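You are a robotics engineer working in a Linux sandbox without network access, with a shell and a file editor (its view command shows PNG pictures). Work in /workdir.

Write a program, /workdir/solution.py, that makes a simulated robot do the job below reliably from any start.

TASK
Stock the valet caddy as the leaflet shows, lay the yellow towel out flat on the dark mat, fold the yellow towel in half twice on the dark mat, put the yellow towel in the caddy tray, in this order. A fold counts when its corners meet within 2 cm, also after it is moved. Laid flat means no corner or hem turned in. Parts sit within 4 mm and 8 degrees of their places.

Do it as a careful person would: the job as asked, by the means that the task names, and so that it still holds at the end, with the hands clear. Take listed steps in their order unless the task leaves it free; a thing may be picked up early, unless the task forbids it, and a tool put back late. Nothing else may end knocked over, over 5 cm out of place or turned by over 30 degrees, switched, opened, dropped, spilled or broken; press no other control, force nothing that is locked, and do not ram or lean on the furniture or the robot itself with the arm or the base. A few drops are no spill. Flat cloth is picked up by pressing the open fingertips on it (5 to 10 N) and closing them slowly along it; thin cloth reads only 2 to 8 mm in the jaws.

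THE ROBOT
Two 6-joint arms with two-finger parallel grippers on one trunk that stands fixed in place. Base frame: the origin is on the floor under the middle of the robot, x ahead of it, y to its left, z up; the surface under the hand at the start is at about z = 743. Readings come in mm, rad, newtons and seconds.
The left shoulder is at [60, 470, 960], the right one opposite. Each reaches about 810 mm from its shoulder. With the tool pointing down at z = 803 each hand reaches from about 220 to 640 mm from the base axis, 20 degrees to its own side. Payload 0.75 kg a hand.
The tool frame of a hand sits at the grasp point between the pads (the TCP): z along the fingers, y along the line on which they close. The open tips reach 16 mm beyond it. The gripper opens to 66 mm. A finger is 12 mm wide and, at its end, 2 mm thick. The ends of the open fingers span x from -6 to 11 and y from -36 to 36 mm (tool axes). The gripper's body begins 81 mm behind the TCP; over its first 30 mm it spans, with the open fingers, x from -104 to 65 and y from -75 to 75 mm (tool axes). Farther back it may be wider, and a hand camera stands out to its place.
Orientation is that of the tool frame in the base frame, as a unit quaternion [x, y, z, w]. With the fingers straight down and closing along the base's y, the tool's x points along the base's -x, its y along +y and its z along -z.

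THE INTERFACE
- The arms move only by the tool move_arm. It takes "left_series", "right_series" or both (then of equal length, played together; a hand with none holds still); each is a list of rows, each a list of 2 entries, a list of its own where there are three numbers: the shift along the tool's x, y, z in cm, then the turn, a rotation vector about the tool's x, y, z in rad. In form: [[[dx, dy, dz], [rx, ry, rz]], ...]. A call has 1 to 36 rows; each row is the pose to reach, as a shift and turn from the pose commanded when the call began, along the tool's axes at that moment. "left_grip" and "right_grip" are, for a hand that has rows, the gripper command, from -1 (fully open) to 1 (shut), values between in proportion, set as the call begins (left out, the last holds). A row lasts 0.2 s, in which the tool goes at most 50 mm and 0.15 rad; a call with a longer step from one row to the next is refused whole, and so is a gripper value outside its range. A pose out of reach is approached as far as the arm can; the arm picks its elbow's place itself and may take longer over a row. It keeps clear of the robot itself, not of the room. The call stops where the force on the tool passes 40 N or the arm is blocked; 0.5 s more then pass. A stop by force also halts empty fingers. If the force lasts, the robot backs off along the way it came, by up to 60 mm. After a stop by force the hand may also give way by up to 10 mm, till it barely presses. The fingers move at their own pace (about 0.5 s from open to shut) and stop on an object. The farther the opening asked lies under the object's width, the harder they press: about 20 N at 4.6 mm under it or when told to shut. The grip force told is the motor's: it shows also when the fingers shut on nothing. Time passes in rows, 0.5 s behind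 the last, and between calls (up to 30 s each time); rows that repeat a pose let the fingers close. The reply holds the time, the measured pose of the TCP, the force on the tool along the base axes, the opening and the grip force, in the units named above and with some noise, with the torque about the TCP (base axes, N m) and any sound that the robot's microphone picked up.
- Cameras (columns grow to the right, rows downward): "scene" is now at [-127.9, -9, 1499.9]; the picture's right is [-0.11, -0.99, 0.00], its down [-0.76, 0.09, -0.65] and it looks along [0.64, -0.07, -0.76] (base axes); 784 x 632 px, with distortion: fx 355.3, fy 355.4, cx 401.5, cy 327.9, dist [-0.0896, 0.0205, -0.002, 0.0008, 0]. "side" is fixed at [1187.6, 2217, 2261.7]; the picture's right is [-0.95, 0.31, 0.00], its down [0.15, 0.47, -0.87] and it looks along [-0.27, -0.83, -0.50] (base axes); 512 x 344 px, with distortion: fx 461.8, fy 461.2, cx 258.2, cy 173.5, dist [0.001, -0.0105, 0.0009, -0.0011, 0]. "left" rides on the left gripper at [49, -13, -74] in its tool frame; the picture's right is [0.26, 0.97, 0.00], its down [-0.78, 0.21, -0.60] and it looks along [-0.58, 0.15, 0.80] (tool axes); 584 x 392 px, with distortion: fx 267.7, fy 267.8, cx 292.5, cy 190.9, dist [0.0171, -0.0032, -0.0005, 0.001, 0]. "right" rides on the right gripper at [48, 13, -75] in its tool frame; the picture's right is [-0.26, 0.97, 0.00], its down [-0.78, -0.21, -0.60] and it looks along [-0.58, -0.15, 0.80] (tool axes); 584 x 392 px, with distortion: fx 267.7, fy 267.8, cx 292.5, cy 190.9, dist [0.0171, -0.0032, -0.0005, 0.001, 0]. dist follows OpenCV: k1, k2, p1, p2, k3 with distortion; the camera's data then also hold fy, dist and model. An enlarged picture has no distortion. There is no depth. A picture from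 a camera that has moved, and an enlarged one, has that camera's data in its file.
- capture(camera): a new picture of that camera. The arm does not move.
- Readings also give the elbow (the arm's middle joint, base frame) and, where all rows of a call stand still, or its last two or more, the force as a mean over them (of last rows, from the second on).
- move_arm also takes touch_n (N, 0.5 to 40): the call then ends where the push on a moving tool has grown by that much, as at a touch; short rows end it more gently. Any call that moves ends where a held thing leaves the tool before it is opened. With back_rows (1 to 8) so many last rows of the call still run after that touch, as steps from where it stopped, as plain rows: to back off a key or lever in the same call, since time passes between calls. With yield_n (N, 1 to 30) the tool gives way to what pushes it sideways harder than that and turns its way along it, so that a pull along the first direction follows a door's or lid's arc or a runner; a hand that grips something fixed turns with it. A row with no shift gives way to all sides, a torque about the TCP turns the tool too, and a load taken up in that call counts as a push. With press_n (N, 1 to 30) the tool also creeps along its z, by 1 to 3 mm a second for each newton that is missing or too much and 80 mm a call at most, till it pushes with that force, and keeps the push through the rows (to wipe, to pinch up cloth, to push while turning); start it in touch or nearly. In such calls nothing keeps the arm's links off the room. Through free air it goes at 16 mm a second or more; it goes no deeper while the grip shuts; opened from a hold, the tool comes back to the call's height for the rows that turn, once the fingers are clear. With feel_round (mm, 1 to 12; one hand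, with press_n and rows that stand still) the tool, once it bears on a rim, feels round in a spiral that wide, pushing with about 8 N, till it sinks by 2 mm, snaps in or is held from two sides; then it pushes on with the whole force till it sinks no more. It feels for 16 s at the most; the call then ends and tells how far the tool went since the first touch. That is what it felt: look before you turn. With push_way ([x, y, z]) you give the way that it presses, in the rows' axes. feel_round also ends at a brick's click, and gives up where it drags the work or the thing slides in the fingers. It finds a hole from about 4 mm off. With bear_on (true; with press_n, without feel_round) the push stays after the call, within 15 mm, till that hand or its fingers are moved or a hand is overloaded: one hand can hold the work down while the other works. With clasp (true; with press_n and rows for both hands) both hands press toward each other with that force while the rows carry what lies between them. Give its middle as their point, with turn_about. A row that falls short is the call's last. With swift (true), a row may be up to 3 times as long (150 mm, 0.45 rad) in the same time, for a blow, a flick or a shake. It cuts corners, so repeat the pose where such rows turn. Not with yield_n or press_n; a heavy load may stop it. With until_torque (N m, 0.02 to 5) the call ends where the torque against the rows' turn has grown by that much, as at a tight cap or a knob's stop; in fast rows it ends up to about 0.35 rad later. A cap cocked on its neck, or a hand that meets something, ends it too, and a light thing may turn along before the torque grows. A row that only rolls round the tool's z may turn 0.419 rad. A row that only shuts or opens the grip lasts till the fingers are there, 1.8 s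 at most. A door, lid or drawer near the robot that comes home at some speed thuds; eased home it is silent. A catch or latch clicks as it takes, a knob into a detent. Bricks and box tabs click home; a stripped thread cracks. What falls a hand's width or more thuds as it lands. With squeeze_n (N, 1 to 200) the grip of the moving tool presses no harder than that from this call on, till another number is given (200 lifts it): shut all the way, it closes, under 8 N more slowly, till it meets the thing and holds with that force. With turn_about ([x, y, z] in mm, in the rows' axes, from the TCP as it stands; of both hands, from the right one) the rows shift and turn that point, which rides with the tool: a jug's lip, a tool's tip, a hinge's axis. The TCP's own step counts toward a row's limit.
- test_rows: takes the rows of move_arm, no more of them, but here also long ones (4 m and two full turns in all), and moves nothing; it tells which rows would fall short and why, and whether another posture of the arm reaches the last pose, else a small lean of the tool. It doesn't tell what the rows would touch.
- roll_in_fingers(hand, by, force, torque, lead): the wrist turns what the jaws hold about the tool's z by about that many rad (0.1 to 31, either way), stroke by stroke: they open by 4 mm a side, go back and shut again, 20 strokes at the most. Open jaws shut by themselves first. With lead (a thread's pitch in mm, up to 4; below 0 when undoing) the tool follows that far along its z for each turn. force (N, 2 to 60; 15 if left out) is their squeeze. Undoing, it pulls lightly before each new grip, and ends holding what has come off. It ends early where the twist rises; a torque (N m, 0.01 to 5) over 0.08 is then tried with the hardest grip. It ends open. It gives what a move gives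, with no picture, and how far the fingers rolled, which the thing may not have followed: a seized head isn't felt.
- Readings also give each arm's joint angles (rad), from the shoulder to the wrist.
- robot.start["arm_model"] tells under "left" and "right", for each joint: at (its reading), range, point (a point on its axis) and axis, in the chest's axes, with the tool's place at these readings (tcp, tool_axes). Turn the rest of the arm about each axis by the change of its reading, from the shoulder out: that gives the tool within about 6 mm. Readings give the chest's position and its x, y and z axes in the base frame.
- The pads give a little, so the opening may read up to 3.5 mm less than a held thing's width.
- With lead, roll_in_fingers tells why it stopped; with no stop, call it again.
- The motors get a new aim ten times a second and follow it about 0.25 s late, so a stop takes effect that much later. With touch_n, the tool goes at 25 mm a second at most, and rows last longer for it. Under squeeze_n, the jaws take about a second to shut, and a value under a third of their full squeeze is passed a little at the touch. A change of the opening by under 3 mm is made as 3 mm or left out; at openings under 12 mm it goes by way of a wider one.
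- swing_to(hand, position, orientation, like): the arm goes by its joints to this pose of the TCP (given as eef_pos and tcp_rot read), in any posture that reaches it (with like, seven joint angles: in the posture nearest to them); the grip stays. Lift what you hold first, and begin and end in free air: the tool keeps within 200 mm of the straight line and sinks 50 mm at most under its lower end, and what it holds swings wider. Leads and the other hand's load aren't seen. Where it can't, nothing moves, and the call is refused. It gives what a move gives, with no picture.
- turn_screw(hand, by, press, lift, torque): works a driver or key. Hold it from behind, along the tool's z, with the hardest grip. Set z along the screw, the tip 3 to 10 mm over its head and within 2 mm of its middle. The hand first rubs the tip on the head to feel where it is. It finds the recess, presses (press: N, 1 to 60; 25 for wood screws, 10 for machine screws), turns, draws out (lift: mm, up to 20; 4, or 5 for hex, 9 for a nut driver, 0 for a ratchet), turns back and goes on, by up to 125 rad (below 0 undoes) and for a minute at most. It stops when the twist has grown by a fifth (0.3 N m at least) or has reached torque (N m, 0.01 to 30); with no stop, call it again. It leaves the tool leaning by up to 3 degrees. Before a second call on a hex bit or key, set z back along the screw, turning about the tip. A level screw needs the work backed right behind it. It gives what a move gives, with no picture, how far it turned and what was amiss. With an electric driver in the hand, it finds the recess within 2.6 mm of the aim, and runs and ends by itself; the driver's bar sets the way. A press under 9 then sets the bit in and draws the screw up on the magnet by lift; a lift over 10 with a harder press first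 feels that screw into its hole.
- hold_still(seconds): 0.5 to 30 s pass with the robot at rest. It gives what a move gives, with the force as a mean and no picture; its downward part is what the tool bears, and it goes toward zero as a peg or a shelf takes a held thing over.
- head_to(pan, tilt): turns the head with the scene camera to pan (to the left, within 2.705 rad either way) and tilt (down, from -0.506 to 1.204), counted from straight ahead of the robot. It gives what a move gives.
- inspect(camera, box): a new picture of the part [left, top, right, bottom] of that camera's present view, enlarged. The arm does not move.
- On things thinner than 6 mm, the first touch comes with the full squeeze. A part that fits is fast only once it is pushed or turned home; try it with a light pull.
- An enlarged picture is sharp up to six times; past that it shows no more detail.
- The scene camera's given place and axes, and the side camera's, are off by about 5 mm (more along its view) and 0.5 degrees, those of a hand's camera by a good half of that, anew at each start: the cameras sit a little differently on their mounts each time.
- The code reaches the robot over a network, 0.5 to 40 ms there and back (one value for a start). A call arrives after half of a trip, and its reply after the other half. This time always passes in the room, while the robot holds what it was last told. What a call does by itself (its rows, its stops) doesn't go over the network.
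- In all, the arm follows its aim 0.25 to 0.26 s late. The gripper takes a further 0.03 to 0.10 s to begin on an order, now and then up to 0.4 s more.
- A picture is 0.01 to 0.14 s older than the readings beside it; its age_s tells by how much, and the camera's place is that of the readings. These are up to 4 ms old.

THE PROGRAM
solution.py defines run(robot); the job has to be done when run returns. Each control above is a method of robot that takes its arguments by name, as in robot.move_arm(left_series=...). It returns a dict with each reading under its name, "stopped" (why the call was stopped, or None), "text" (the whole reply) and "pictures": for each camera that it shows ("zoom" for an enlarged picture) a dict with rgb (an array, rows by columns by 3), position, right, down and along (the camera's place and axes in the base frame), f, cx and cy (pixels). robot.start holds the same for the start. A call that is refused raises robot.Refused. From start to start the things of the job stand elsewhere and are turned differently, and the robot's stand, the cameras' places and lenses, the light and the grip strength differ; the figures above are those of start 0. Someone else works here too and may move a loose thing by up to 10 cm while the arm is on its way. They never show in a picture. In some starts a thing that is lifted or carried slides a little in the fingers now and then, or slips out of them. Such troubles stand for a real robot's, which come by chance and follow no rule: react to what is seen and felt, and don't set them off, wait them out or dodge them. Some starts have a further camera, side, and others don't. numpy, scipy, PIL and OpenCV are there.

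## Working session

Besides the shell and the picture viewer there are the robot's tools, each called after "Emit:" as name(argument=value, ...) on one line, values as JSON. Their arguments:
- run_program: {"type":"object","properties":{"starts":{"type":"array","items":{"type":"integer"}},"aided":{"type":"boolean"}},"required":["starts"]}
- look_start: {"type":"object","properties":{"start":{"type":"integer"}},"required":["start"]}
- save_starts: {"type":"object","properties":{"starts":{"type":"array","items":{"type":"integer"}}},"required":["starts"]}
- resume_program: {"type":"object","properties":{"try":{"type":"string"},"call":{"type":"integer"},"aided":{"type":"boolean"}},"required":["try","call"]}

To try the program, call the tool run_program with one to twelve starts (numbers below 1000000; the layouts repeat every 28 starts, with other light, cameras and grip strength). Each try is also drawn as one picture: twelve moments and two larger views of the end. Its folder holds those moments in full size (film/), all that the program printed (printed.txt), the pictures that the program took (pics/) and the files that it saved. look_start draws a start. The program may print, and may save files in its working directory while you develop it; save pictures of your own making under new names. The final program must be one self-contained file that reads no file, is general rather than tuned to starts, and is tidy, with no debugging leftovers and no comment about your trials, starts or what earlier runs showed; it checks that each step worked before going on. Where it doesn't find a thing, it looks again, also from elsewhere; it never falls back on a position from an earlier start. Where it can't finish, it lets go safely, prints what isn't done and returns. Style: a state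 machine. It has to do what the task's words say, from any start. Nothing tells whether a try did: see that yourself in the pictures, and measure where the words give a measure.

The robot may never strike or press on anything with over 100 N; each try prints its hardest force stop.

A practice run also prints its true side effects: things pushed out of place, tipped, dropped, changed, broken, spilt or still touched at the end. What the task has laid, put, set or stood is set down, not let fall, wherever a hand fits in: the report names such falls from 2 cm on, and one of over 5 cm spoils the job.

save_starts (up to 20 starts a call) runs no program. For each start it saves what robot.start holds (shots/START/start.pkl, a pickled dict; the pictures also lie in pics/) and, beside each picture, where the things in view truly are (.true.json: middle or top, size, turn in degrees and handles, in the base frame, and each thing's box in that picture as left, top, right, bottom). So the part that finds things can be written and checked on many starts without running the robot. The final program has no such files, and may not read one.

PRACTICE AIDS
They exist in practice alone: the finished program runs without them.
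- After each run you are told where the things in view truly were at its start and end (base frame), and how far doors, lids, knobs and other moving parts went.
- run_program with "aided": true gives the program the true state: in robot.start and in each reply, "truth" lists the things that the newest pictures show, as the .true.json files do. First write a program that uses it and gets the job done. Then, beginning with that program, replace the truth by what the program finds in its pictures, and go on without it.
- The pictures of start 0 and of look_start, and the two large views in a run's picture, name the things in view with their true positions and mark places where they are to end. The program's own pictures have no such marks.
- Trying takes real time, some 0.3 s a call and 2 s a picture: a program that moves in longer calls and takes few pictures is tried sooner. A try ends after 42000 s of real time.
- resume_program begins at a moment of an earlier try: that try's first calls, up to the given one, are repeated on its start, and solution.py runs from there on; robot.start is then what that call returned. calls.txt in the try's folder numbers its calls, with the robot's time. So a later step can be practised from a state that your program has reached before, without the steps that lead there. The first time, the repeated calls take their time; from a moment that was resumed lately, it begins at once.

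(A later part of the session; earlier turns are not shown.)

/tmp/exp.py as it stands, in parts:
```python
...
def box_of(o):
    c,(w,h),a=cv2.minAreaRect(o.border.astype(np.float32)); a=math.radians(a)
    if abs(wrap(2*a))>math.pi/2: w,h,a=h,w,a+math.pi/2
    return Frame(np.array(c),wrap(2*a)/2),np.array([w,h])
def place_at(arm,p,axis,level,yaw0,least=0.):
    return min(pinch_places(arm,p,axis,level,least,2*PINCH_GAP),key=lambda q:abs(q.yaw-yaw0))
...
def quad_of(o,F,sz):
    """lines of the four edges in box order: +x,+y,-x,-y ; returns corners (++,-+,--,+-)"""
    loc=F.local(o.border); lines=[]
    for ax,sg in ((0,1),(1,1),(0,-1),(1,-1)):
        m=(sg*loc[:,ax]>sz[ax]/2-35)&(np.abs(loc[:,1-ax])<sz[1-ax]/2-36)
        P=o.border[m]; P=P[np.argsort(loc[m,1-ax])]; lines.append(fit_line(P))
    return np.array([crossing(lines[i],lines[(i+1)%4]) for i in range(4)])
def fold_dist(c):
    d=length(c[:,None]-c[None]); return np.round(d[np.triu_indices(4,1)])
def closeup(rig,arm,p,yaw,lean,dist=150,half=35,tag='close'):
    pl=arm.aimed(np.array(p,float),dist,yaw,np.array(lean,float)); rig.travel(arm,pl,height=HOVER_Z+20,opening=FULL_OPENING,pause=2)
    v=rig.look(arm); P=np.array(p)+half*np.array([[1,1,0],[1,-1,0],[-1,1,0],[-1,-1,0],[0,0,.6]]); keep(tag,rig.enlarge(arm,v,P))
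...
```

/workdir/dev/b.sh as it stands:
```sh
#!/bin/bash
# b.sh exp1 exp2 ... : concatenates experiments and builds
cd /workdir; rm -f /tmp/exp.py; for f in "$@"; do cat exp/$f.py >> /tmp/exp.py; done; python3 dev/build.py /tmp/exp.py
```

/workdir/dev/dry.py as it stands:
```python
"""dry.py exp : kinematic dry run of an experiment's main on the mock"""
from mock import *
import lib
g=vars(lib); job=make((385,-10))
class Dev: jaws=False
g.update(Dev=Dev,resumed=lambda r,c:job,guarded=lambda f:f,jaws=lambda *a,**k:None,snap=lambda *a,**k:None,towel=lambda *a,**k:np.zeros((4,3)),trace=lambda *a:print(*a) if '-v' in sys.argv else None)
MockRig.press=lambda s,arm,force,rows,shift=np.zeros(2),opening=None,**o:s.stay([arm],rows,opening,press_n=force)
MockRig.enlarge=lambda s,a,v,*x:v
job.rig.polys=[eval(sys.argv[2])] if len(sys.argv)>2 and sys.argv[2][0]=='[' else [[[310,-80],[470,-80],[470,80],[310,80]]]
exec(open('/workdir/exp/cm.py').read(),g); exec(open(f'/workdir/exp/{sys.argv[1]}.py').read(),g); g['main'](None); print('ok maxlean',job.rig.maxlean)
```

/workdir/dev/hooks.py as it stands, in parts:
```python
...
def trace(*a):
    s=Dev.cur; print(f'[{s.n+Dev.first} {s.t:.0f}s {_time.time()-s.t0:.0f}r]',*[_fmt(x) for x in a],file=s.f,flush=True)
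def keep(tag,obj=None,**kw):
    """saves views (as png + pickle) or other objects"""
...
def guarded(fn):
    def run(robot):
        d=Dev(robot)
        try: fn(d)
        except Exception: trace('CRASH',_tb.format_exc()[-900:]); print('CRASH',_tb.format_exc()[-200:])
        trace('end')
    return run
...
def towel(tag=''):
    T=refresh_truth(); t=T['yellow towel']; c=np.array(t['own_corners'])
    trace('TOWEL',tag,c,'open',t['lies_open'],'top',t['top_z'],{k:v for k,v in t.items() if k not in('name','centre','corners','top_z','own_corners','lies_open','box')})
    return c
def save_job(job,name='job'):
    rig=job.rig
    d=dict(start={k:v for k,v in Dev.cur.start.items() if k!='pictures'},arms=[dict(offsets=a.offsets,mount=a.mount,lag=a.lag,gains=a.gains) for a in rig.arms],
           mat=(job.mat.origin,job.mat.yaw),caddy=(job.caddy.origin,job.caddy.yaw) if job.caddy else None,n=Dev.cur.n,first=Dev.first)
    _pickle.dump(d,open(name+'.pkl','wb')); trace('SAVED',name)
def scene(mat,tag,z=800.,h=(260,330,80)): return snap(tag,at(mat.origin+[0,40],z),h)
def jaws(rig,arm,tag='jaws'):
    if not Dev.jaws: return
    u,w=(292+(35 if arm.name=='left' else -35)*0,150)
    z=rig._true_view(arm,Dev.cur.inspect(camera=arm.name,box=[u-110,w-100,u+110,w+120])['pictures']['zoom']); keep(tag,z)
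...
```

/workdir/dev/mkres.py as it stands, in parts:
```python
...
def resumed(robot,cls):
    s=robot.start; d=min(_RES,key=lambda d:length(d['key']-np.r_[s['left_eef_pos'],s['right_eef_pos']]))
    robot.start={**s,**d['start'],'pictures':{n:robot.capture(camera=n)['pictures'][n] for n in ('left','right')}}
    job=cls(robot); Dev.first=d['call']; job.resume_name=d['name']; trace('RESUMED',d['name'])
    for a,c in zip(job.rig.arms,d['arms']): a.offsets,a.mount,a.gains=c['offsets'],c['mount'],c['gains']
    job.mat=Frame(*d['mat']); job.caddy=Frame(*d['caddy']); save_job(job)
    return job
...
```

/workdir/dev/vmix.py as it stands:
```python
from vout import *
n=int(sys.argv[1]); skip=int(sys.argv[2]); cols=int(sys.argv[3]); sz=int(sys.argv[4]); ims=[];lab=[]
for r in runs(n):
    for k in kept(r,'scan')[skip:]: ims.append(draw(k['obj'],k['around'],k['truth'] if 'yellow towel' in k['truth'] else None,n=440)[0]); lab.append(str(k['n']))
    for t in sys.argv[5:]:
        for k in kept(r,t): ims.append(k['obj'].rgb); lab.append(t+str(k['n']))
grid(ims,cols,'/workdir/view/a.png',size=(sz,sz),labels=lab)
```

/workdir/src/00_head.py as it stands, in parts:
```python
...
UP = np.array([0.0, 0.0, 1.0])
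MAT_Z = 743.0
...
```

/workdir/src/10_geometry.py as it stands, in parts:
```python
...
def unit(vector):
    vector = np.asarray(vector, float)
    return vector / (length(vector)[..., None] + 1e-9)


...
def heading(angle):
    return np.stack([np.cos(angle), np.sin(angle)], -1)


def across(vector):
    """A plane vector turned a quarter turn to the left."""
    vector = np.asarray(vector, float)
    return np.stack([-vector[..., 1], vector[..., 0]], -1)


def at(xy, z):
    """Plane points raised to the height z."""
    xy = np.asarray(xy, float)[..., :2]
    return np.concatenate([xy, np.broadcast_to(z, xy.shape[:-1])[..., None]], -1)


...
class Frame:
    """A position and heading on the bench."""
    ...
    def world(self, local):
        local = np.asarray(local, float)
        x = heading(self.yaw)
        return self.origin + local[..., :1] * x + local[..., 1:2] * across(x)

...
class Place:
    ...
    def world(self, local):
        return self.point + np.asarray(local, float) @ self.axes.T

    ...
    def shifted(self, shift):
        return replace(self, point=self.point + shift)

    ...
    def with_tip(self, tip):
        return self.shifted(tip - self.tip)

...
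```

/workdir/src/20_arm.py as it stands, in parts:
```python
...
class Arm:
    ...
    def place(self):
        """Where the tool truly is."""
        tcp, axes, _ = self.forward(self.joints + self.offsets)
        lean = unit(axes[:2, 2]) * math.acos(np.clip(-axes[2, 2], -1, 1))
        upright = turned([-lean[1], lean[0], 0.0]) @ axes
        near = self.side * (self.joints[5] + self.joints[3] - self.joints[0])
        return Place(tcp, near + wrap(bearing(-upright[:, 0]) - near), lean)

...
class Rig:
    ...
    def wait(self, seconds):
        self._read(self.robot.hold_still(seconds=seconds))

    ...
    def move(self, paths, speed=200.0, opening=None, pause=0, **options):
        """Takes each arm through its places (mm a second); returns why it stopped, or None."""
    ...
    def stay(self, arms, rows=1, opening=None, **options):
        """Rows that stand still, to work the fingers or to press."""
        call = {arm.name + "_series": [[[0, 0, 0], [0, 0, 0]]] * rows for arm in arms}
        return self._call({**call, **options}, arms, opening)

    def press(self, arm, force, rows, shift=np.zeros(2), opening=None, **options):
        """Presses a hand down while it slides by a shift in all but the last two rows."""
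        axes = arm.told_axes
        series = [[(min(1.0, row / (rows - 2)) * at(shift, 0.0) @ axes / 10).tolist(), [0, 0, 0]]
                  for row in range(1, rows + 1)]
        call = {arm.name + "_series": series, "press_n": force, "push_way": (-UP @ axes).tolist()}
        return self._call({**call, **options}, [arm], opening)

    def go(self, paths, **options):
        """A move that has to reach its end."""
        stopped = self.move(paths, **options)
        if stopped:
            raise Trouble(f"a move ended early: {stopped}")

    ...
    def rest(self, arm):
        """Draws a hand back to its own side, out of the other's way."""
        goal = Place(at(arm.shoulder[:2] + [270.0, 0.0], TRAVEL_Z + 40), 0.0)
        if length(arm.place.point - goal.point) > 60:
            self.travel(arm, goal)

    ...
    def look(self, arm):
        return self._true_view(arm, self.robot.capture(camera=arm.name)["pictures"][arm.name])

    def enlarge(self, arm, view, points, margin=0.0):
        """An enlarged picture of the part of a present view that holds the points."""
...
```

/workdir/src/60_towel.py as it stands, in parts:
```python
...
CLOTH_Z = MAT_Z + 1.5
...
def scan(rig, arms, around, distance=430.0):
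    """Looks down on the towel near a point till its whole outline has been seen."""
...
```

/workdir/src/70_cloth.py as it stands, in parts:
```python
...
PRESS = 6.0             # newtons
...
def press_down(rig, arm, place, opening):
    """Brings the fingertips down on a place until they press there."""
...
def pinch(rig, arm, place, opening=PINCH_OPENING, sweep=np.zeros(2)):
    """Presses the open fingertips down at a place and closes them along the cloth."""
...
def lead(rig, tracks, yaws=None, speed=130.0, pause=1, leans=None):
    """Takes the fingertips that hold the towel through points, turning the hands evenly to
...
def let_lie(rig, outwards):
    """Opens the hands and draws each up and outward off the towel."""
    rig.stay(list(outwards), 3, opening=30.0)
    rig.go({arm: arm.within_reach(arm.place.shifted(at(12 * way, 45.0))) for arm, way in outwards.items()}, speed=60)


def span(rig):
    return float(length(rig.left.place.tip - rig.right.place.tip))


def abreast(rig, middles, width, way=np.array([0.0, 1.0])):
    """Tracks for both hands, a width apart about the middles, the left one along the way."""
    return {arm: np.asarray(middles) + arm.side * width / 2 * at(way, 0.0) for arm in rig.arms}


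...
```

View /workdir/view/a.png

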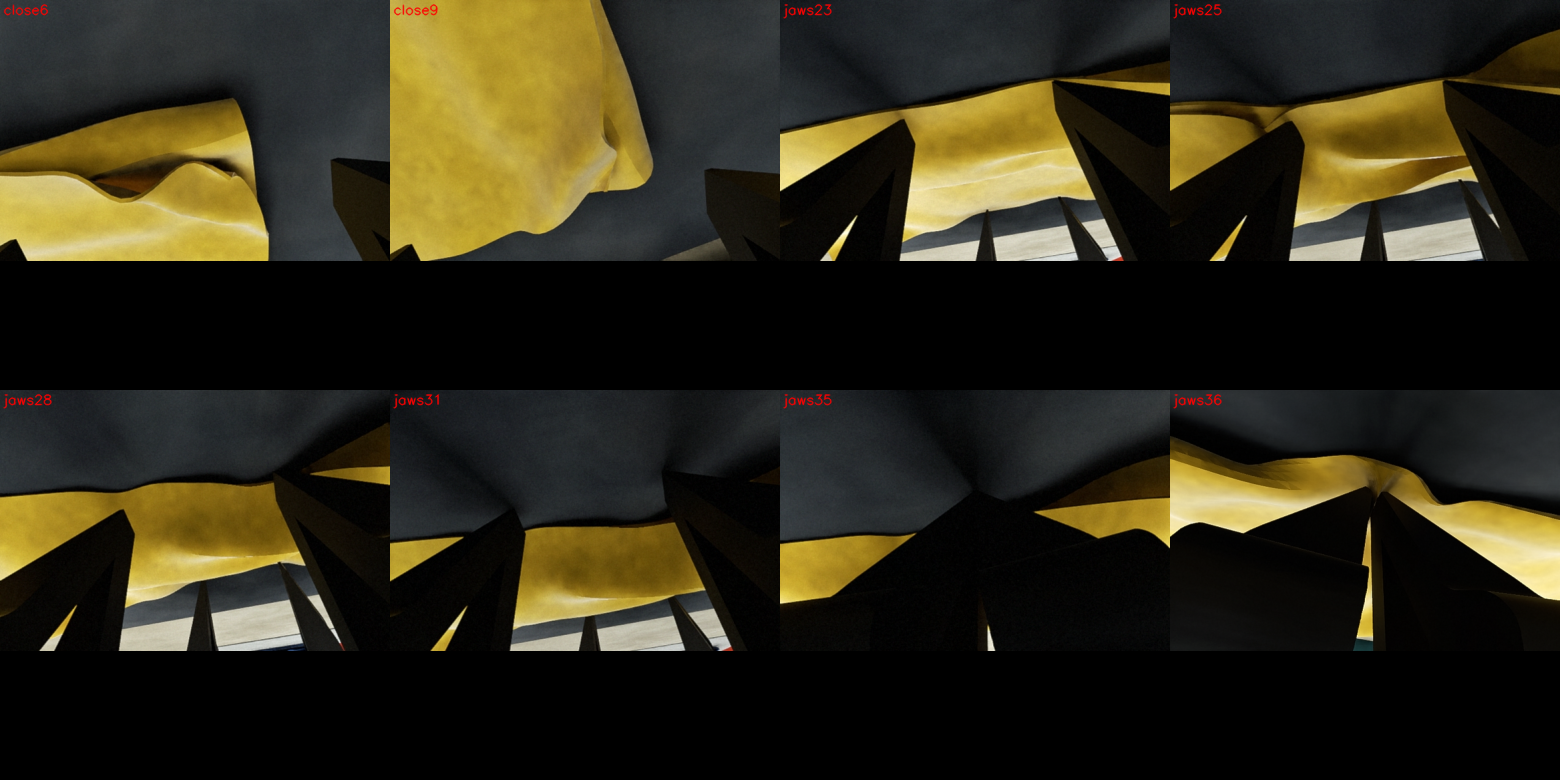

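```bash
cd /workdir && cat > exp/s6.py <<'E'
def laying2(start,way,drop,slide,clear=35.):
    pts=[(0.35*slide,drop),(0.2*drop+0.7*slide,0.85*drop),(0.5*drop+0.85*slide,0.68*drop),(0.8*drop+0.9*slide,0.41*drop),(0.94*drop+0.95*slide,0.21*drop),(drop+slide,7.)]
    return np.array([at(start+a*way,MAT_Z+z) for a,z in pts])
def fold1(job,F,sz,xc,y0):
    rig=job.rig; L,R=rig.arms; OP=48.
    for arm in rig.arms: pinch(rig,arm,place_at(arm,F.world([0,arm.side*(sz[1]/2-24)]),heading(F.yaw),CLOTH_Z,-arm.side*1.57),OP)
    drop=140.; slide=70.; top=MAT_Z+drop+40; w=span(rig)-2; mid=(L.place.tip+R.place.tip)/2
    start=np.array([xc,y0-70+drop+slide])
    lead(rig,abreast(rig,[at(mid[:2],top)],w),speed=100)
    ang=np.linspace(math.pi/2,math.pi,7)[1:]; mids=np.linspace(at(mid[:2],top),at(start,top),7)[1:]
    lead(rig,{a:mids+a.side*w/2*at(heading(ang),0.) for a in rig.arms},{L:0.,R:math.pi},pause=4,speed=120); towel('hangf1'); trace(L.place.tip,R.place.tip,L.place.lean,R.place.lean)
    lead(rig,abreast(rig,laying2(start,-Y,drop,slide),w,-X),speed=90,leans={a:0.45*Y for a in rig.arms}); towel('laid'); trace(L.place.tip,R.place.tip,L.place.lean,R.place.lean)
    let_lie(rig,{L:-2*Y,R:-2*Y}); o=scan(rig,rig.arms,np.array([xc,y0])); c=towel('fold1'); F,sz=box_of(o); q=quad_of(o,F,sz); trace('box',F.origin,F.yaw,sz,o.area,q,fold_dist(c)); save_job(job)
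    return o,q
def fold2(job,q,y0):
    rig=job.rig; L,R=rig.arms; OP=48.; Dev.jaws=True
    e=(q[0]+q[1])/2; s=(q[2]+q[3])/2; ax=unit(q[0]-q[1]+q[3]-q[2]); n=-across(ax)
    A=place_at(R,s-22*n,ax,CLOTH_Z+1.5,1.57,0.55); B=place_at(L,e+30*n,ax,CLOTH_Z+3,-1.57,0.55)
    press_down(rig,R,A,OP); press_down(rig,L,B,OP); jaws(rig,L)
    rig.press(L,PRESS,rows=8,shift=36*n); trace('peeled',L.place.tip-B.tip); jaws(rig,L)
    rig.go({L:L.place.shifted(16*UP)},speed=50); B=B.shifted(at(-5*n,0.))
    rig.go({L:B.shifted(14*UP)},speed=50,pause=2); rig.move({L:L.place.with_tip(B.tip+3*UP)},speed=40,pause=2)
    rig.press(L,PRESS,rows=8); trace('B',L.place.tip-B.tip,L.force); jaws(rig,L); towel('peeled')
    for a in (L,R): rig.press(a,PRESS,rows=7,opening=0.,squeeze_n=18); trace('closed',a.place.tip,a.width)
    jaws(rig,L)
    drop=140.; top=MAT_Z+drop+40; w=span(rig); mid=(L.place.tip+R.place.tip)/2; ln={L:-0.55*Y,R:0.55*Y}
    start=np.array([270.,y0])
    lead(rig,abreast(rig,[at(mid[:2],top),at(start,top)],w),pause=3,speed=90,leans=ln); towel('hangf2'); scene(job.mat,'p_hang',830.,(150,150,100))
    lead(rig,abreast(rig,laying2(start,X,drop,70.),w),speed=80,leans={a:ln[a]-0.3*X for a in rig.arms}); towel('laid'); trace(L.place.tip,R.place.tip)
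    let_lie(rig,{L:X+Y,R:X-Y}); o=scan(rig,rig.arms,np.array([400.,y0]),330); c=towel('fold2'); F,sz=box_of(o); trace('box',F.origin,F.yaw,sz,o.area,fold_dist(c)); save_job(job)
def main(robot):
    job=resumed(robot,Job); Dev.jaws=False
    o,q=fold1(job,Frame(np.array([405.2,5.6]),0.05),np.array([318.,316.]),385.,-40.)
    fold2(job,q,-20.)
run=guarded(main)
E
cd dev && python3 dry.py s6 '[[225,-120],[545,-120],[545,40],[225,40]]' 2>&1 | tail -3 && python3 mkres.py 025_start3:522 && cd .. && dev/b.sh res cm s6
```

```text
ok maxlean 0.8999999999987691
```

Emit:
resume_program(try="025_start3", call=522, aided=true)

```text
start 3: the program ran to its end; ended at 934 s after 70 calls; force stops 0; side effects: none; picture: runs/031_start3/film.png
truly, at the start (base frame, mm): valet caddy middle [388.0, -419.0, 760.0], turned -96.0 degrees; glass cleaner bottle middle [223.0, 265.0, 800.0], turned 141.0 degrees; wax bottle middle [310.0, 257.0, 800.0], turned -130.0 degrees; wheel cleaner bottle middle [218.0, 481.0, 800.0], turned -55.0 degrees; touch-up paint stick middle [288.0, 331.0, 782.0], turned -143.0 degrees; lacquer stick middle [192.0, 346.0, 782.0], turned 170.0 degrees; door seal stick middle [320.0, 520.0, 782.0], turned -83.0 degrees; lock oil stick middle [383.0, 431.0, 782.0], turned 105.0 degrees; yellow towel middle [491.0, 307.0, 760.0], its own corners [[504.0, 342.0, 741.0], [582.0, 278.0, 774.0], [580.0, 320.0, 769.0], [343.0, 269.0, 742.0]], 28% lying open; dark mat top [385.0, -10.0, 743.0], turned -90.0 degrees; caddy tray top [329.0, -413.0, 744.0], turned -96.0 degrees
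truly, at the end (base frame, mm): valet caddy middle [388.0, -419.0, 760.0], turned -96.0 degrees; glass cleaner bottle middle [520.0, -364.0, 808.0], turned 83.0 degrees; wax bottle middle [515.0, -432.0, 808.0], turned 149.0 degrees; wheel cleaner bottle middle [507.0, -499.0, 808.0], turned -136.0 degrees; touch-up paint stick middle [463.0, -350.0, 790.0], turned 108.0 degrees; lacquer stick middle [458.0, -399.0, 790.0], turned -147.0 degrees; door seal stick middle [453.0, -451.0, 790.0], turned 128.0 degrees; lock oil stick middle [449.0, -502.0, 790.0], turned -16.0 degrees; yellow towel middle [408.0, -33.0, 751.0], its own corners [[327.0, 30.0, 763.0], [332.0, 14.0, 744.0], [337.0, 45.0, 744.0], [339.0, 15.0, 761.0]], 24% lying open; dark mat top [385.0, -10.0, 743.0], turned -90.0 degrees; caddy tray top [329.0, -413.0, 744.0], turned -96.0 degrees; valet leaflet middle [777.0, -117.0, 873.0], turned -90.0 degrees
```

```bash
cd /workdir && cut -c1-220 runs/031_start3/log.txt | grep -vE "down|pressed|SAVED"; cd dev; python3 vmix.py 31 0 4 390 p_hang jaws
```

```text
[524 805s 1r] RESUMED 025_start3:522
[531 823s 38r]   pinched [-1.3,-2.54,0.35] 1.90
[539 839s 97r]   pinched [3.76,2.0,0.97] 2.40
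[543 849s 137r] TOWEL hangf1 [[248.0,95.0,761.0],[548.0,111.0,786.0],[547.0,95.0,779.0],[247.0,93.0,801.0]] open 0.17 top 931.00 {}
[543 849s 137r] [255.3,97.9,921.7] [518.1,99.5,914.3] [-0.0,0.01] [0.56,0.69]
[545 854s 157r] TOWEL laid [[237.0,40.0,751.0],[544.0,30.0,759.0],[545.0,36.0,745.0],[245.0,-2.0,756.0]] open 0.48 top 768.00 {}
[545 854s 157r] [258.7,-112.6,755.7] [515.5,-108.6,750.3] [0.21,-0.18] [-0.08,0.4]
[553 867s 177r] TOWEL fold1 [[238.0,40.0,745.0],[544.0,30.0,758.0],[545.0,36.0,745.0],[244.0,0.0,756.0]] open 0.49 top 768.00 {}
[553 867s 177r] box [394.9,-33.7] 0.01 [317.7,180.4] 49960.00 [[553.5,46.5],[233.7,56.9],[243.4,-107.0],[538.6,-112.0]] [306.0,307.0,42.0,14.0,302.0,303.0]
[568 894s 257r] peeled [4.0,-34.0,3.7]
[573 901s 285r] B [-0.08,-0.05,2.94] [1.4,-0.2,9.4]
[575 901s 287r] TOWEL peeled [[247.0,38.0,744.0],[534.0,32.0,757.0],[545.0,36.0,745.0],[248.0,-2.0,759.0]] open 0.46 top 771.00 {}
[576 905s 309r] closed [392.5,25.6,750.5] 8.90
[577 909s 328r] closed [393.3,-86.9,750.7] 2.70
[580 914s 349r] TOWEL hangf2 [[229.0,48.0,790.0],[309.0,21.0,791.0],[269.0,56.0,791.0],[240.0,29.0,801.0]] open 0.11 top 940.00 {}
[584 919s 382r] TOWEL laid [[328.0,27.0,763.0],[332.0,14.0,744.0],[337.0,45.0,744.0],[340.0,13.0,762.0]] open 0.23 top 776.00 {}
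[584 919s 382r] [473.0,34.3,752.4] [475.6,-73.1,751.3]
[592 934s 408r] TOWEL fold2 [[327.0,30.0,763.0],[332.0,14.0,744.0],[337.0,45.0,744.0],[339.0,15.0,761.0]] open 0.24 top 774.00 {}
[592 934s 408r] box [409.0,-31.4] 0.09 [161.4,168.1] 25027.00 [25.0,26.0,19.0,31.0,18.0,35.0]
[592 934s 408r] end
```

View /workdir/view/a.png

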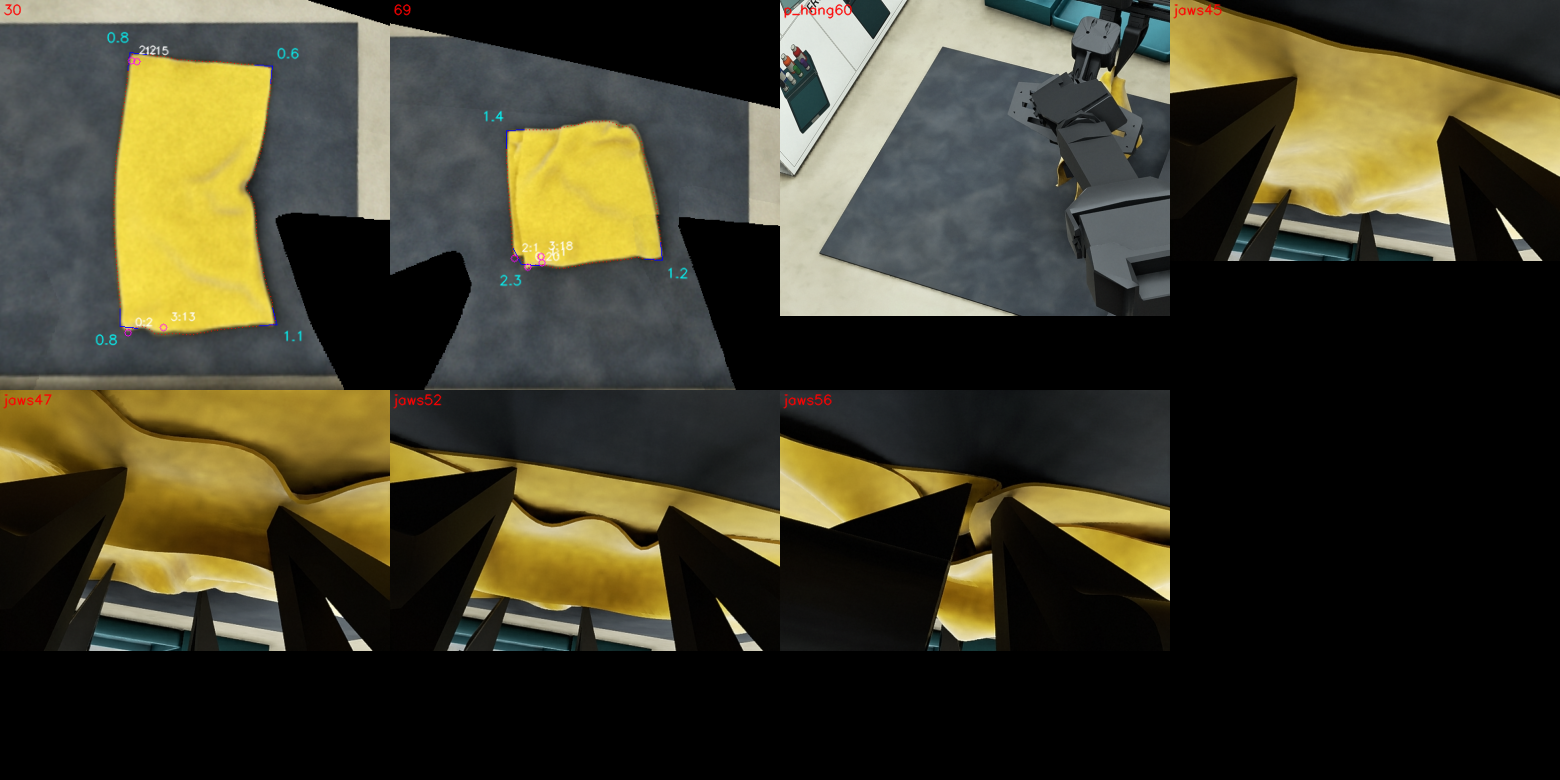

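```bash
cd /workdir && cat > exp/s8.py <<'E'
def main(robot):
    job=resumed(robot,Job); rig=job.rig; L,R=rig.arms; rig.rest(L)
    closeup(rig,R,[552,-135,750],2.4,[0.1,0.45],140,32); closeup(rig,R,[552,-135,750],0.8,[0.3,0.4],140,32)
    rig.rest(R)
    closeup(rig,L,[272,138,750],-1.2,[0,-0.35],140,32); closeup(rig,L,[272,138,750],-2.9,[-0.3,0.0],140,32); closeup(rig,L,[272,138,750],1.5,[0.0,0.2],140,32)
    closeup(rig,L,[542,146,750],-2.0,[0.1,-0.45],140,32)
run=guarded(main)
E
cd dev && python3 dry.py s8 2>&1 | tail -3; cd .. && dev/b.sh res cm s8
```

```text
ok maxlean 0.5000045910361661
```

Emit:
resume_program(try="025_start3", call=522)

```text
start 3: the program ran to its end; ended at 852 s after 24 calls; force stops 0; side effects: none; picture: runs/032_start3/film.png
truly, at the start (base frame, mm): valet caddy middle [388.0, -419.0, 760.0], turned -96.0 degrees; glass cleaner bottle middle [223.0, 265.0, 800.0], turned 141.0 degrees; wax bottle middle [310.0, 257.0, 800.0], turned -130.0 degrees; wheel cleaner bottle middle [218.0, 481.0, 800.0], turned -55.0 degrees; touch-up paint stick middle [288.0, 331.0, 782.0], turned -143.0 degrees; lacquer stick middle [192.0, 346.0, 782.0], turned 170.0 degrees; door seal stick middle [320.0, 520.0, 782.0], turned -83.0 degrees; lock oil stick middle [383.0, 431.0, 782.0], turned 105.0 degrees; yellow towel middle [491.0, 307.0, 760.0], its own corners [[504.0, 342.0, 741.0], [582.0, 278.0, 774.0], [580.0, 320.0, 769.0], [343.0, 269.0, 742.0]], 28% lying open; dark mat top [385.0, -10.0, 743.0], turned -90.0 degrees; caddy tray top [329.0, -413.0, 744.0], turned -96.0 degrees
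truly, at the end (base frame, mm): valet caddy middle [388.0, -419.0, 760.0], turned -96.0 degrees; glass cleaner bottle middle [520.0, -364.0, 808.0], turned 83.0 degrees; wax bottle middle [515.0, -432.0, 808.0], turned 149.0 degrees; wheel cleaner bottle middle [507.0, -499.0, 808.0], turned -136.0 degrees; touch-up paint stick middle [463.0, -350.0, 790.0], turned 108.0 degrees; lacquer stick middle [458.0, -399.0, 790.0], turned -147.0 degrees; door seal stick middle [453.0, -451.0, 790.0], turned 128.0 degrees; lock oil stick middle [449.0, -502.0, 790.0], turned -16.0 degrees; yellow towel middle [404.0, 4.0, 746.0], its own corners [[551.0, 156.0, 744.0], [565.0, -138.0, 756.0], [253.0, -159.0, 744.0], [269.0, 140.0, 744.0]], 93% lying open; dark mat top [385.0, -10.0, 743.0], turned -90.0 degrees; caddy tray top [329.0, -413.0, 744.0], turned -96.0 degrees; valet leaflet middle [777.0, -117.0, 873.0], turned -90.0 degrees
```

```bash
cd /workdir/dev; python3 vmix.py 32 0 3 520 close
```

```text
(no output)
```

View /workdir/view/a.png

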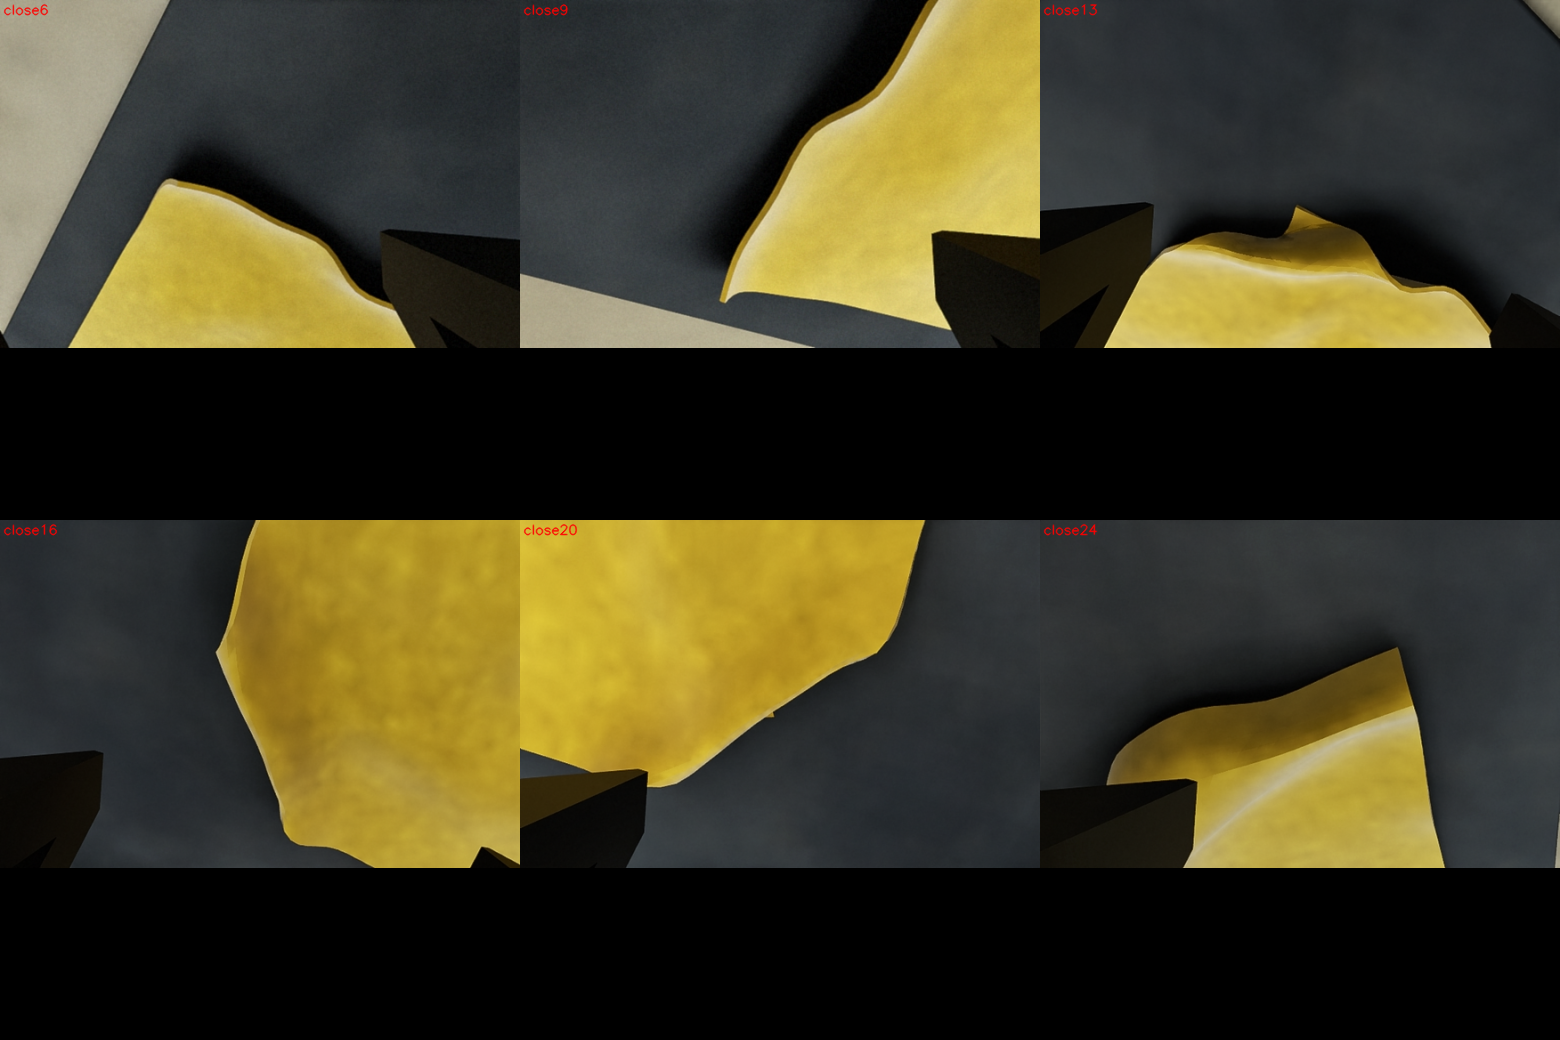

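```bash
cd /workdir && cat > exp/s8.py <<'E'
def unpinch(rig,arm,op=62.):
    rig.press(arm,PRESS,rows=6); rig.press(arm,PRESS,rows=8,opening=op); trace('opened',arm.place.tip,arm.width,arm.force); rig.go({arm:arm.place.shifted(40*UP)},speed=60)
def main(robot):
    job=resumed(robot,Job); rig=job.rig; L,R=rig.arms; rig.rest(R)
    pl=place_at(L,np.array([538,140.]),Y,CLOTH_Z,0.); press_down(rig,L,pl,0.); jaws(rig,L); unpinch(rig,L); towel('a')
    closeup(rig,L,[542,146,750],-2.0,[0.1,-0.45],140,32)
    rig.rest(L)
    pl=place_at(R,np.array([552,-122.]),Y,CLOTH_Z,0.); press_down(rig,R,pl,0.); unpinch(rig,R); towel('b')
    closeup(rig,R,[552,-135,750],2.4,[0.1,0.45],140,32)
    pl=place_at(R,np.array([268,-126.]),Y,CLOTH_Z,0.); press_down(rig,R,pl,48.); rig.press(R,PRESS,rows=7,opening=2.5,squeeze_n=200); trace('w',R.width,Dev.cur.hold_still(seconds=0.5)['right_grip_force'])
    p0=R.place; rig.go({R:p0.shifted(40*UP)},speed=60,pause=5); trace('w',R.width,Dev.cur.hold_still(seconds=3)['right_grip_force']); jaws(rig,R); towel('up')
    rig.go({R:p0.shifted(3*UP)},speed=40,pause=1); unpinch(rig,R); towel('c')
    closeup(rig,R,[268,-135,750],1.2,[0,0.4],140,32)
run=guarded(main)
E
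cd dev && sed -i 's/^class Dev: jaws=False/class Dev:\n    jaws=False\n    class cur:\n        hold_still=staticmethod(lambda **k:Counter())/' dry.py && python3 dry.py s8 2>&1 | tail -3; cd .. && dev/b.sh res cm s8
```

```text
ok maxlean 0.460979109461589
```

Emit:
resume_program(try="025_start3", call=522, aided=true)

```text
start 3: the program ran to its end; ended at 891 s after 51 calls; force stops 0; side effects: none; picture: runs/033_start3/film.png
truly, at the start (base frame, mm): valet caddy middle [388.0, -419.0, 760.0], turned -96.0 degrees; glass cleaner bottle middle [223.0, 265.0, 800.0], turned 141.0 degrees; wax bottle middle [310.0, 257.0, 800.0], turned -130.0 degrees; wheel cleaner bottle middle [218.0, 481.0, 800.0], turned -55.0 degrees; touch-up paint stick middle [288.0, 331.0, 782.0], turned -143.0 degrees; lacquer stick middle [192.0, 346.0, 782.0], turned 170.0 degrees; door seal stick middle [320.0, 520.0, 782.0], turned -83.0 degrees; lock oil stick middle [383.0, 431.0, 782.0], turned 105.0 degrees; yellow towel middle [491.0, 307.0, 760.0], its own corners [[504.0, 342.0, 741.0], [582.0, 278.0, 774.0], [580.0, 320.0, 769.0], [343.0, 269.0, 742.0]], 28% lying open; dark mat top [385.0, -10.0, 743.0], turned -90.0 degrees; caddy tray top [329.0, -413.0, 744.0], turned -96.0 degrees
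truly, at the end (base frame, mm): valet caddy middle [388.0, -419.0, 760.0], turned -96.0 degrees; glass cleaner bottle middle [520.0, -364.0, 808.0], turned 83.0 degrees; wax bottle middle [515.0, -432.0, 808.0], turned 149.0 degrees; wheel cleaner bottle middle [507.0, -499.0, 808.0], turned -136.0 degrees; touch-up paint stick middle [463.0, -350.0, 790.0], turned 108.0 degrees; lacquer stick middle [458.0, -399.0, 790.0], turned -147.0 degrees; door seal stick middle [453.0, -451.0, 790.0], turned 128.0 degrees; lock oil stick middle [449.0, -502.0, 790.0], turned -16.0 degrees; yellow towel middle [406.0, 9.0, 747.0], its own corners [[540.0, 176.0, 745.0], [575.0, -116.0, 748.0], [264.0, -154.0, 744.0], [265.0, 128.0, 750.0]], 89% lying open; dark mat top [385.0, -10.0, 743.0], turned -90.0 degrees; caddy tray top [329.0, -413.0, 744.0], turned -96.0 degrees
```

```bash
cd /workdir; cut -c1-200 runs/033_start3/log.txt | grep -vE "down|pressed|SAVED"; cd dev; python3 vmix.py 33 0 3 440 close jaws
```

```text
[524 805s 1r] RESUMED 025_start3:522
[533 820s 34r] opened [538.9,130.0,745.4] 61.60 [-1.3,-3.4,9.4]
[535 822s 38r] TOWEL a [[546.0,176.0,744.0],[572.0,-118.0,754.0],[262.0,-156.0,744.0],[269.0,140.0,746.0]] open 0.91 top 770.00 {}
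[548 849s 83r] opened [558.2,-131.9,746.5] 61.00 [6.5,1.6,9.8]
[550 851s 88r] TOWEL b [[546.0,176.0,744.0],[576.0,-114.0,747.0],[270.0,-159.0,744.0],[270.0,140.0,745.0]] open 0.90 top 770.00 {}
[560 872s 117r]    ! move_arm stopped in row 2 (right hand): the held thing left the tool; the commanded pose is now the measured one
[561 873s 121r] w 2.20 0.10
[563 879s 137r] w 2.40 0.10
[565 879s 139r] TOWEL up [[540.0,176.0,745.0],[575.0,-116.0,748.0],[266.0,-149.0,773.0],[265.0,128.0,750.0]] open 0.89 top 798.00 {}
[568 885s 158r] opened [270.1,-130.3,745.0] 60.50 [3.6,-3.6,9.9]
[570 886s 162r] TOWEL c [[540.0,176.0,745.0],[575.0,-116.0,748.0],[264.0,-154.0,744.0],[265.0,128.0,750.0]] open 0.89 top 768.00 {}
[573 891s 167r] end
```

View /workdir/view/a.png

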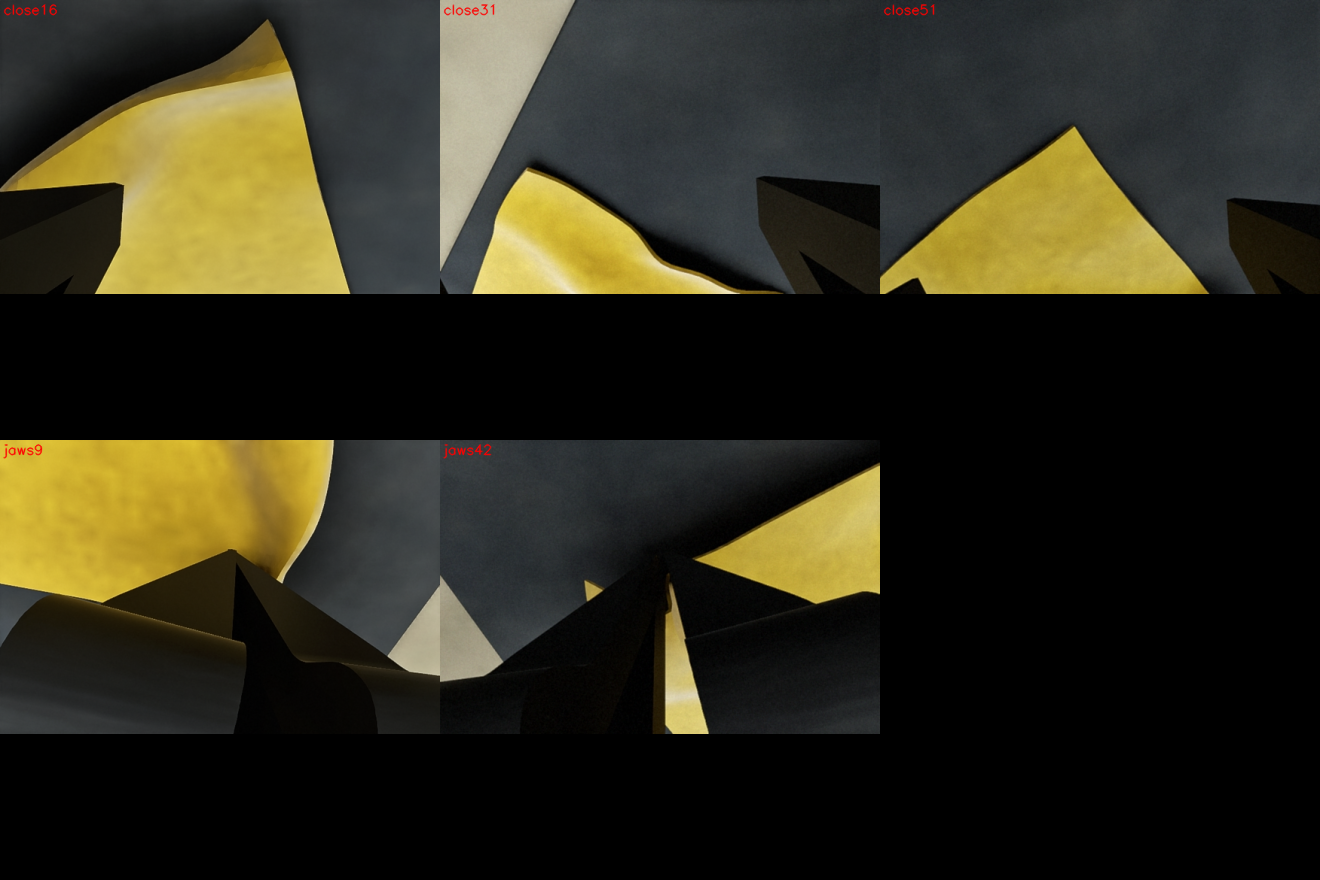

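```bash
cd /workdir && cat > exp/s8.py <<'E'
def unpinch(rig,arm,op=56.):
    rig.press(arm,PRESS,rows=6); rig.press(arm,PRESS,rows=8,opening=op,squeeze_n=200); rig.go({arm:arm.place.shifted(40*UP)},speed=60)
def grab(rig,arm,p,ask,sq):
    pl=place_at(arm,np.array(p,float),X,CLOTH_Z,-arm.side*1.57); press_down(rig,arm,pl,48.); rig.press(arm,PRESS,rows=8,opening=ask,squeeze_n=sq); p0=arm.place
    rig.go({arm:p0.shifted(25*UP)},speed=60); r=Dev.cur.hold_still(seconds=0.5); trace(arm.name,'w',r[arm.name+'_width'],r[arm.name+'_grip_force']); return p0
def main(robot):
    job=resumed(robot,Job); rig=job.rig; L,R=rig.arms
    a=grab(rig,L,[440,146],1.2,6); b=grab(rig,R,[430,-136],0.,200); rig.wait(25); towel('held')
    for arm,p in ((L,a),(R,b)): rig.go({arm:p.shifted(3*UP)},speed=40,pause=1); unpinch(rig,arm)
    closeup(rig,L,[440,155,748],-1.57,[0,-0.5],150,45); closeup(rig,R,[430,-145,748],1.57,[0,0.5],150,45)
    b=grab(rig,R,[330,-140],1.2,6); a=grab(rig,L,[350,143],0.,200); rig.go({L:a.shifted(3*UP)},speed=40,pause=1); unpinch(rig,L); rig.wait(15)
    rig.stay([R],3,opening=56.); rig.go({R:R.place.shifted(40*UP)})
    closeup(rig,L,[350,152,748],-1.57,[0,-0.45],150,45); closeup(rig,R,[330,-150,748],1.57,[0,0.45],150,45); towel('end')
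run=guarded(main)
E
cd dev && python3 dry.py s8 2>&1 | tail -3; cd .. && dev/b.sh res cm s8
```

```text
ok maxlean 0.5
```

Emit:
resume_program(try="025_start3", call=522, aided=true)

```text
start 3: the program ran to its end; ended at 961 s after 68 calls; force stops 0; side effects: none; picture: runs/034_start3/film.png
truly, at the start (base frame, mm): valet caddy middle [388.0, -419.0, 760.0], turned -96.0 degrees; glass cleaner bottle middle [223.0, 265.0, 800.0], turned 141.0 degrees; wax bottle middle [310.0, 257.0, 800.0], turned -130.0 degrees; wheel cleaner bottle middle [218.0, 481.0, 800.0], turned -55.0 degrees; touch-up paint stick middle [288.0, 331.0, 782.0], turned -143.0 degrees; lacquer stick middle [192.0, 346.0, 782.0], turned 170.0 degrees; door seal stick middle [320.0, 520.0, 782.0], turned -83.0 degrees; lock oil stick middle [383.0, 431.0, 782.0], turned 105.0 degrees; yellow towel middle [491.0, 307.0, 760.0], its own corners [[504.0, 342.0, 741.0], [582.0, 278.0, 774.0], [580.0, 320.0, 769.0], [343.0, 269.0, 742.0]], 28% lying open; dark mat top [385.0, -10.0, 743.0], turned -90.0 degrees; caddy tray top [329.0, -413.0, 744.0], turned -96.0 degrees
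truly, at the end (base frame, mm): valet caddy middle [388.0, -419.0, 760.0], turned -96.0 degrees; glass cleaner bottle middle [520.0, -364.0, 808.0], turned 83.0 degrees; wax bottle middle [515.0, -432.0, 808.0], turned 149.0 degrees; wheel cleaner bottle middle [507.0, -499.0, 808.0], turned -136.0 degrees; touch-up paint stick middle [463.0, -350.0, 790.0], turned 108.0 degrees; lacquer stick middle [458.0, -399.0, 790.0], turned -147.0 degrees; door seal stick middle [453.0, -451.0, 790.0], turned 128.0 degrees; lock oil stick middle [449.0, -502.0, 790.0], turned -16.0 degrees; yellow towel middle [412.0, 1.0, 748.0], its own corners [[553.0, 157.0, 744.0], [550.0, -144.0, 754.0], [299.0, -166.0, 744.0], [289.0, 134.0, 749.0]], 82% lying open; dark mat top [385.0, -10.0, 743.0], turned -90.0 degrees; caddy tray top [329.0, -413.0, 744.0], turned -96.0 degrees; valet leaflet middle [777.0, -117.0, 873.0], turned -90.0 degrees
```

```bash
cd /workdir; cut -c1-200 runs/034_start3/log.txt | grep -vE "down|pressed|SAVED"; cd dev; python3 vmix.py 34 0 4 380 close
```

```text
[524 805s 1r] RESUMED 025_start3:522
[533 827s 29r] left w 0.80 0.00
[542 847s 75r] right w 2.20 32.10
[544 873s 143r] TOWEL held [[553.0,157.0,744.0],[548.0,-144.0,756.0],[279.0,-167.0,744.0],[281.0,139.0,751.0]] open 0.86 top 787.00 {}
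[567 911s 230r] right w 2.70 7.90
[576 930s 288r] left w 2.40 9.20
[590 961s 357r] TOWEL end [[553.0,157.0,744.0],[550.0,-144.0,754.0],[299.0,-166.0,744.0],[289.0,134.0,749.0]] open 0.82 top 769.00 {}
[590 961s 357r] end
```

View /workdir/view/a.png

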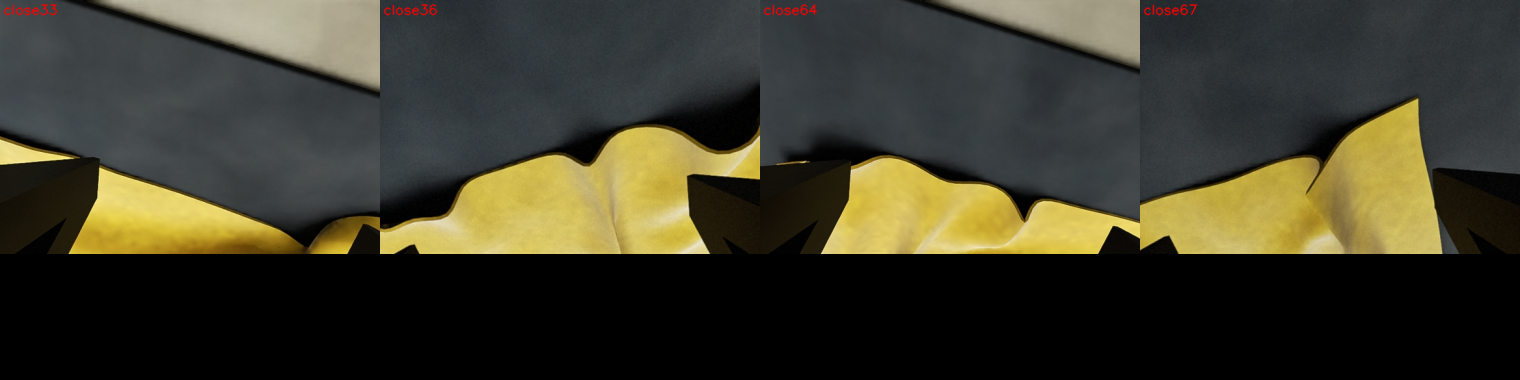

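```bash
cd /workdir && cat > exp/s8.py <<'E'
def test(rig,arm,p,n,ask,sq,yaw0,look):
    p=np.array(p,float); n=np.array(n,float)
    pl=place_at(arm,p+32*n,n,CLOTH_Z,yaw0); press_down(rig,arm,pl,48.); rig.press(arm,PRESS,rows=8,opening=ask,squeeze_n=sq); p0=arm.place; w0=arm.width
    rig.go({arm:p0.shifted(at(-10*n,70.))},speed=80); r=Dev.cur.hold_still(seconds=3); trace(arm.name,ask,'w',w0,r[arm.name+'_width'],r[arm.name+'_grip_force']); jaws(rig,arm); towel('up')
    rig.go({arm:p0.shifted(at(-22*n,12.))},speed=60); rig.stay([arm],3,opening=66.); rig.go({arm:arm.place.shifted(45*UP)},pause=2)
    v=rig.look(arm); keep('close',rig.enlarge(arm,v,at(p,748.)+40*np.array([[1,1,0],[1,-1,0],[-1,1,0],[-1,-1,0]])))
def main(robot):
    job=resumed(robot,Job); rig=job.rig; L,R=rig.arms; rig.rest(L)
    test(rig,R,[275,-158],Y,2.5,200,0.,0)
    test(rig,R,[400,-158],Y,1.8,200,0.,0)
    rig.rest(R)
    test(rig,L,[400,140],-Y,3.2,200,0.,0)
    test(rig,L,[252,20],X,0.,3,-1.57,0)
run=guarded(main)
E
cd dev && python3 dry.py s8 2>&1 | tail -3; cd .. && dev/b.sh res cm s8
```

```text
ok maxlean 0.012074552567106912
```

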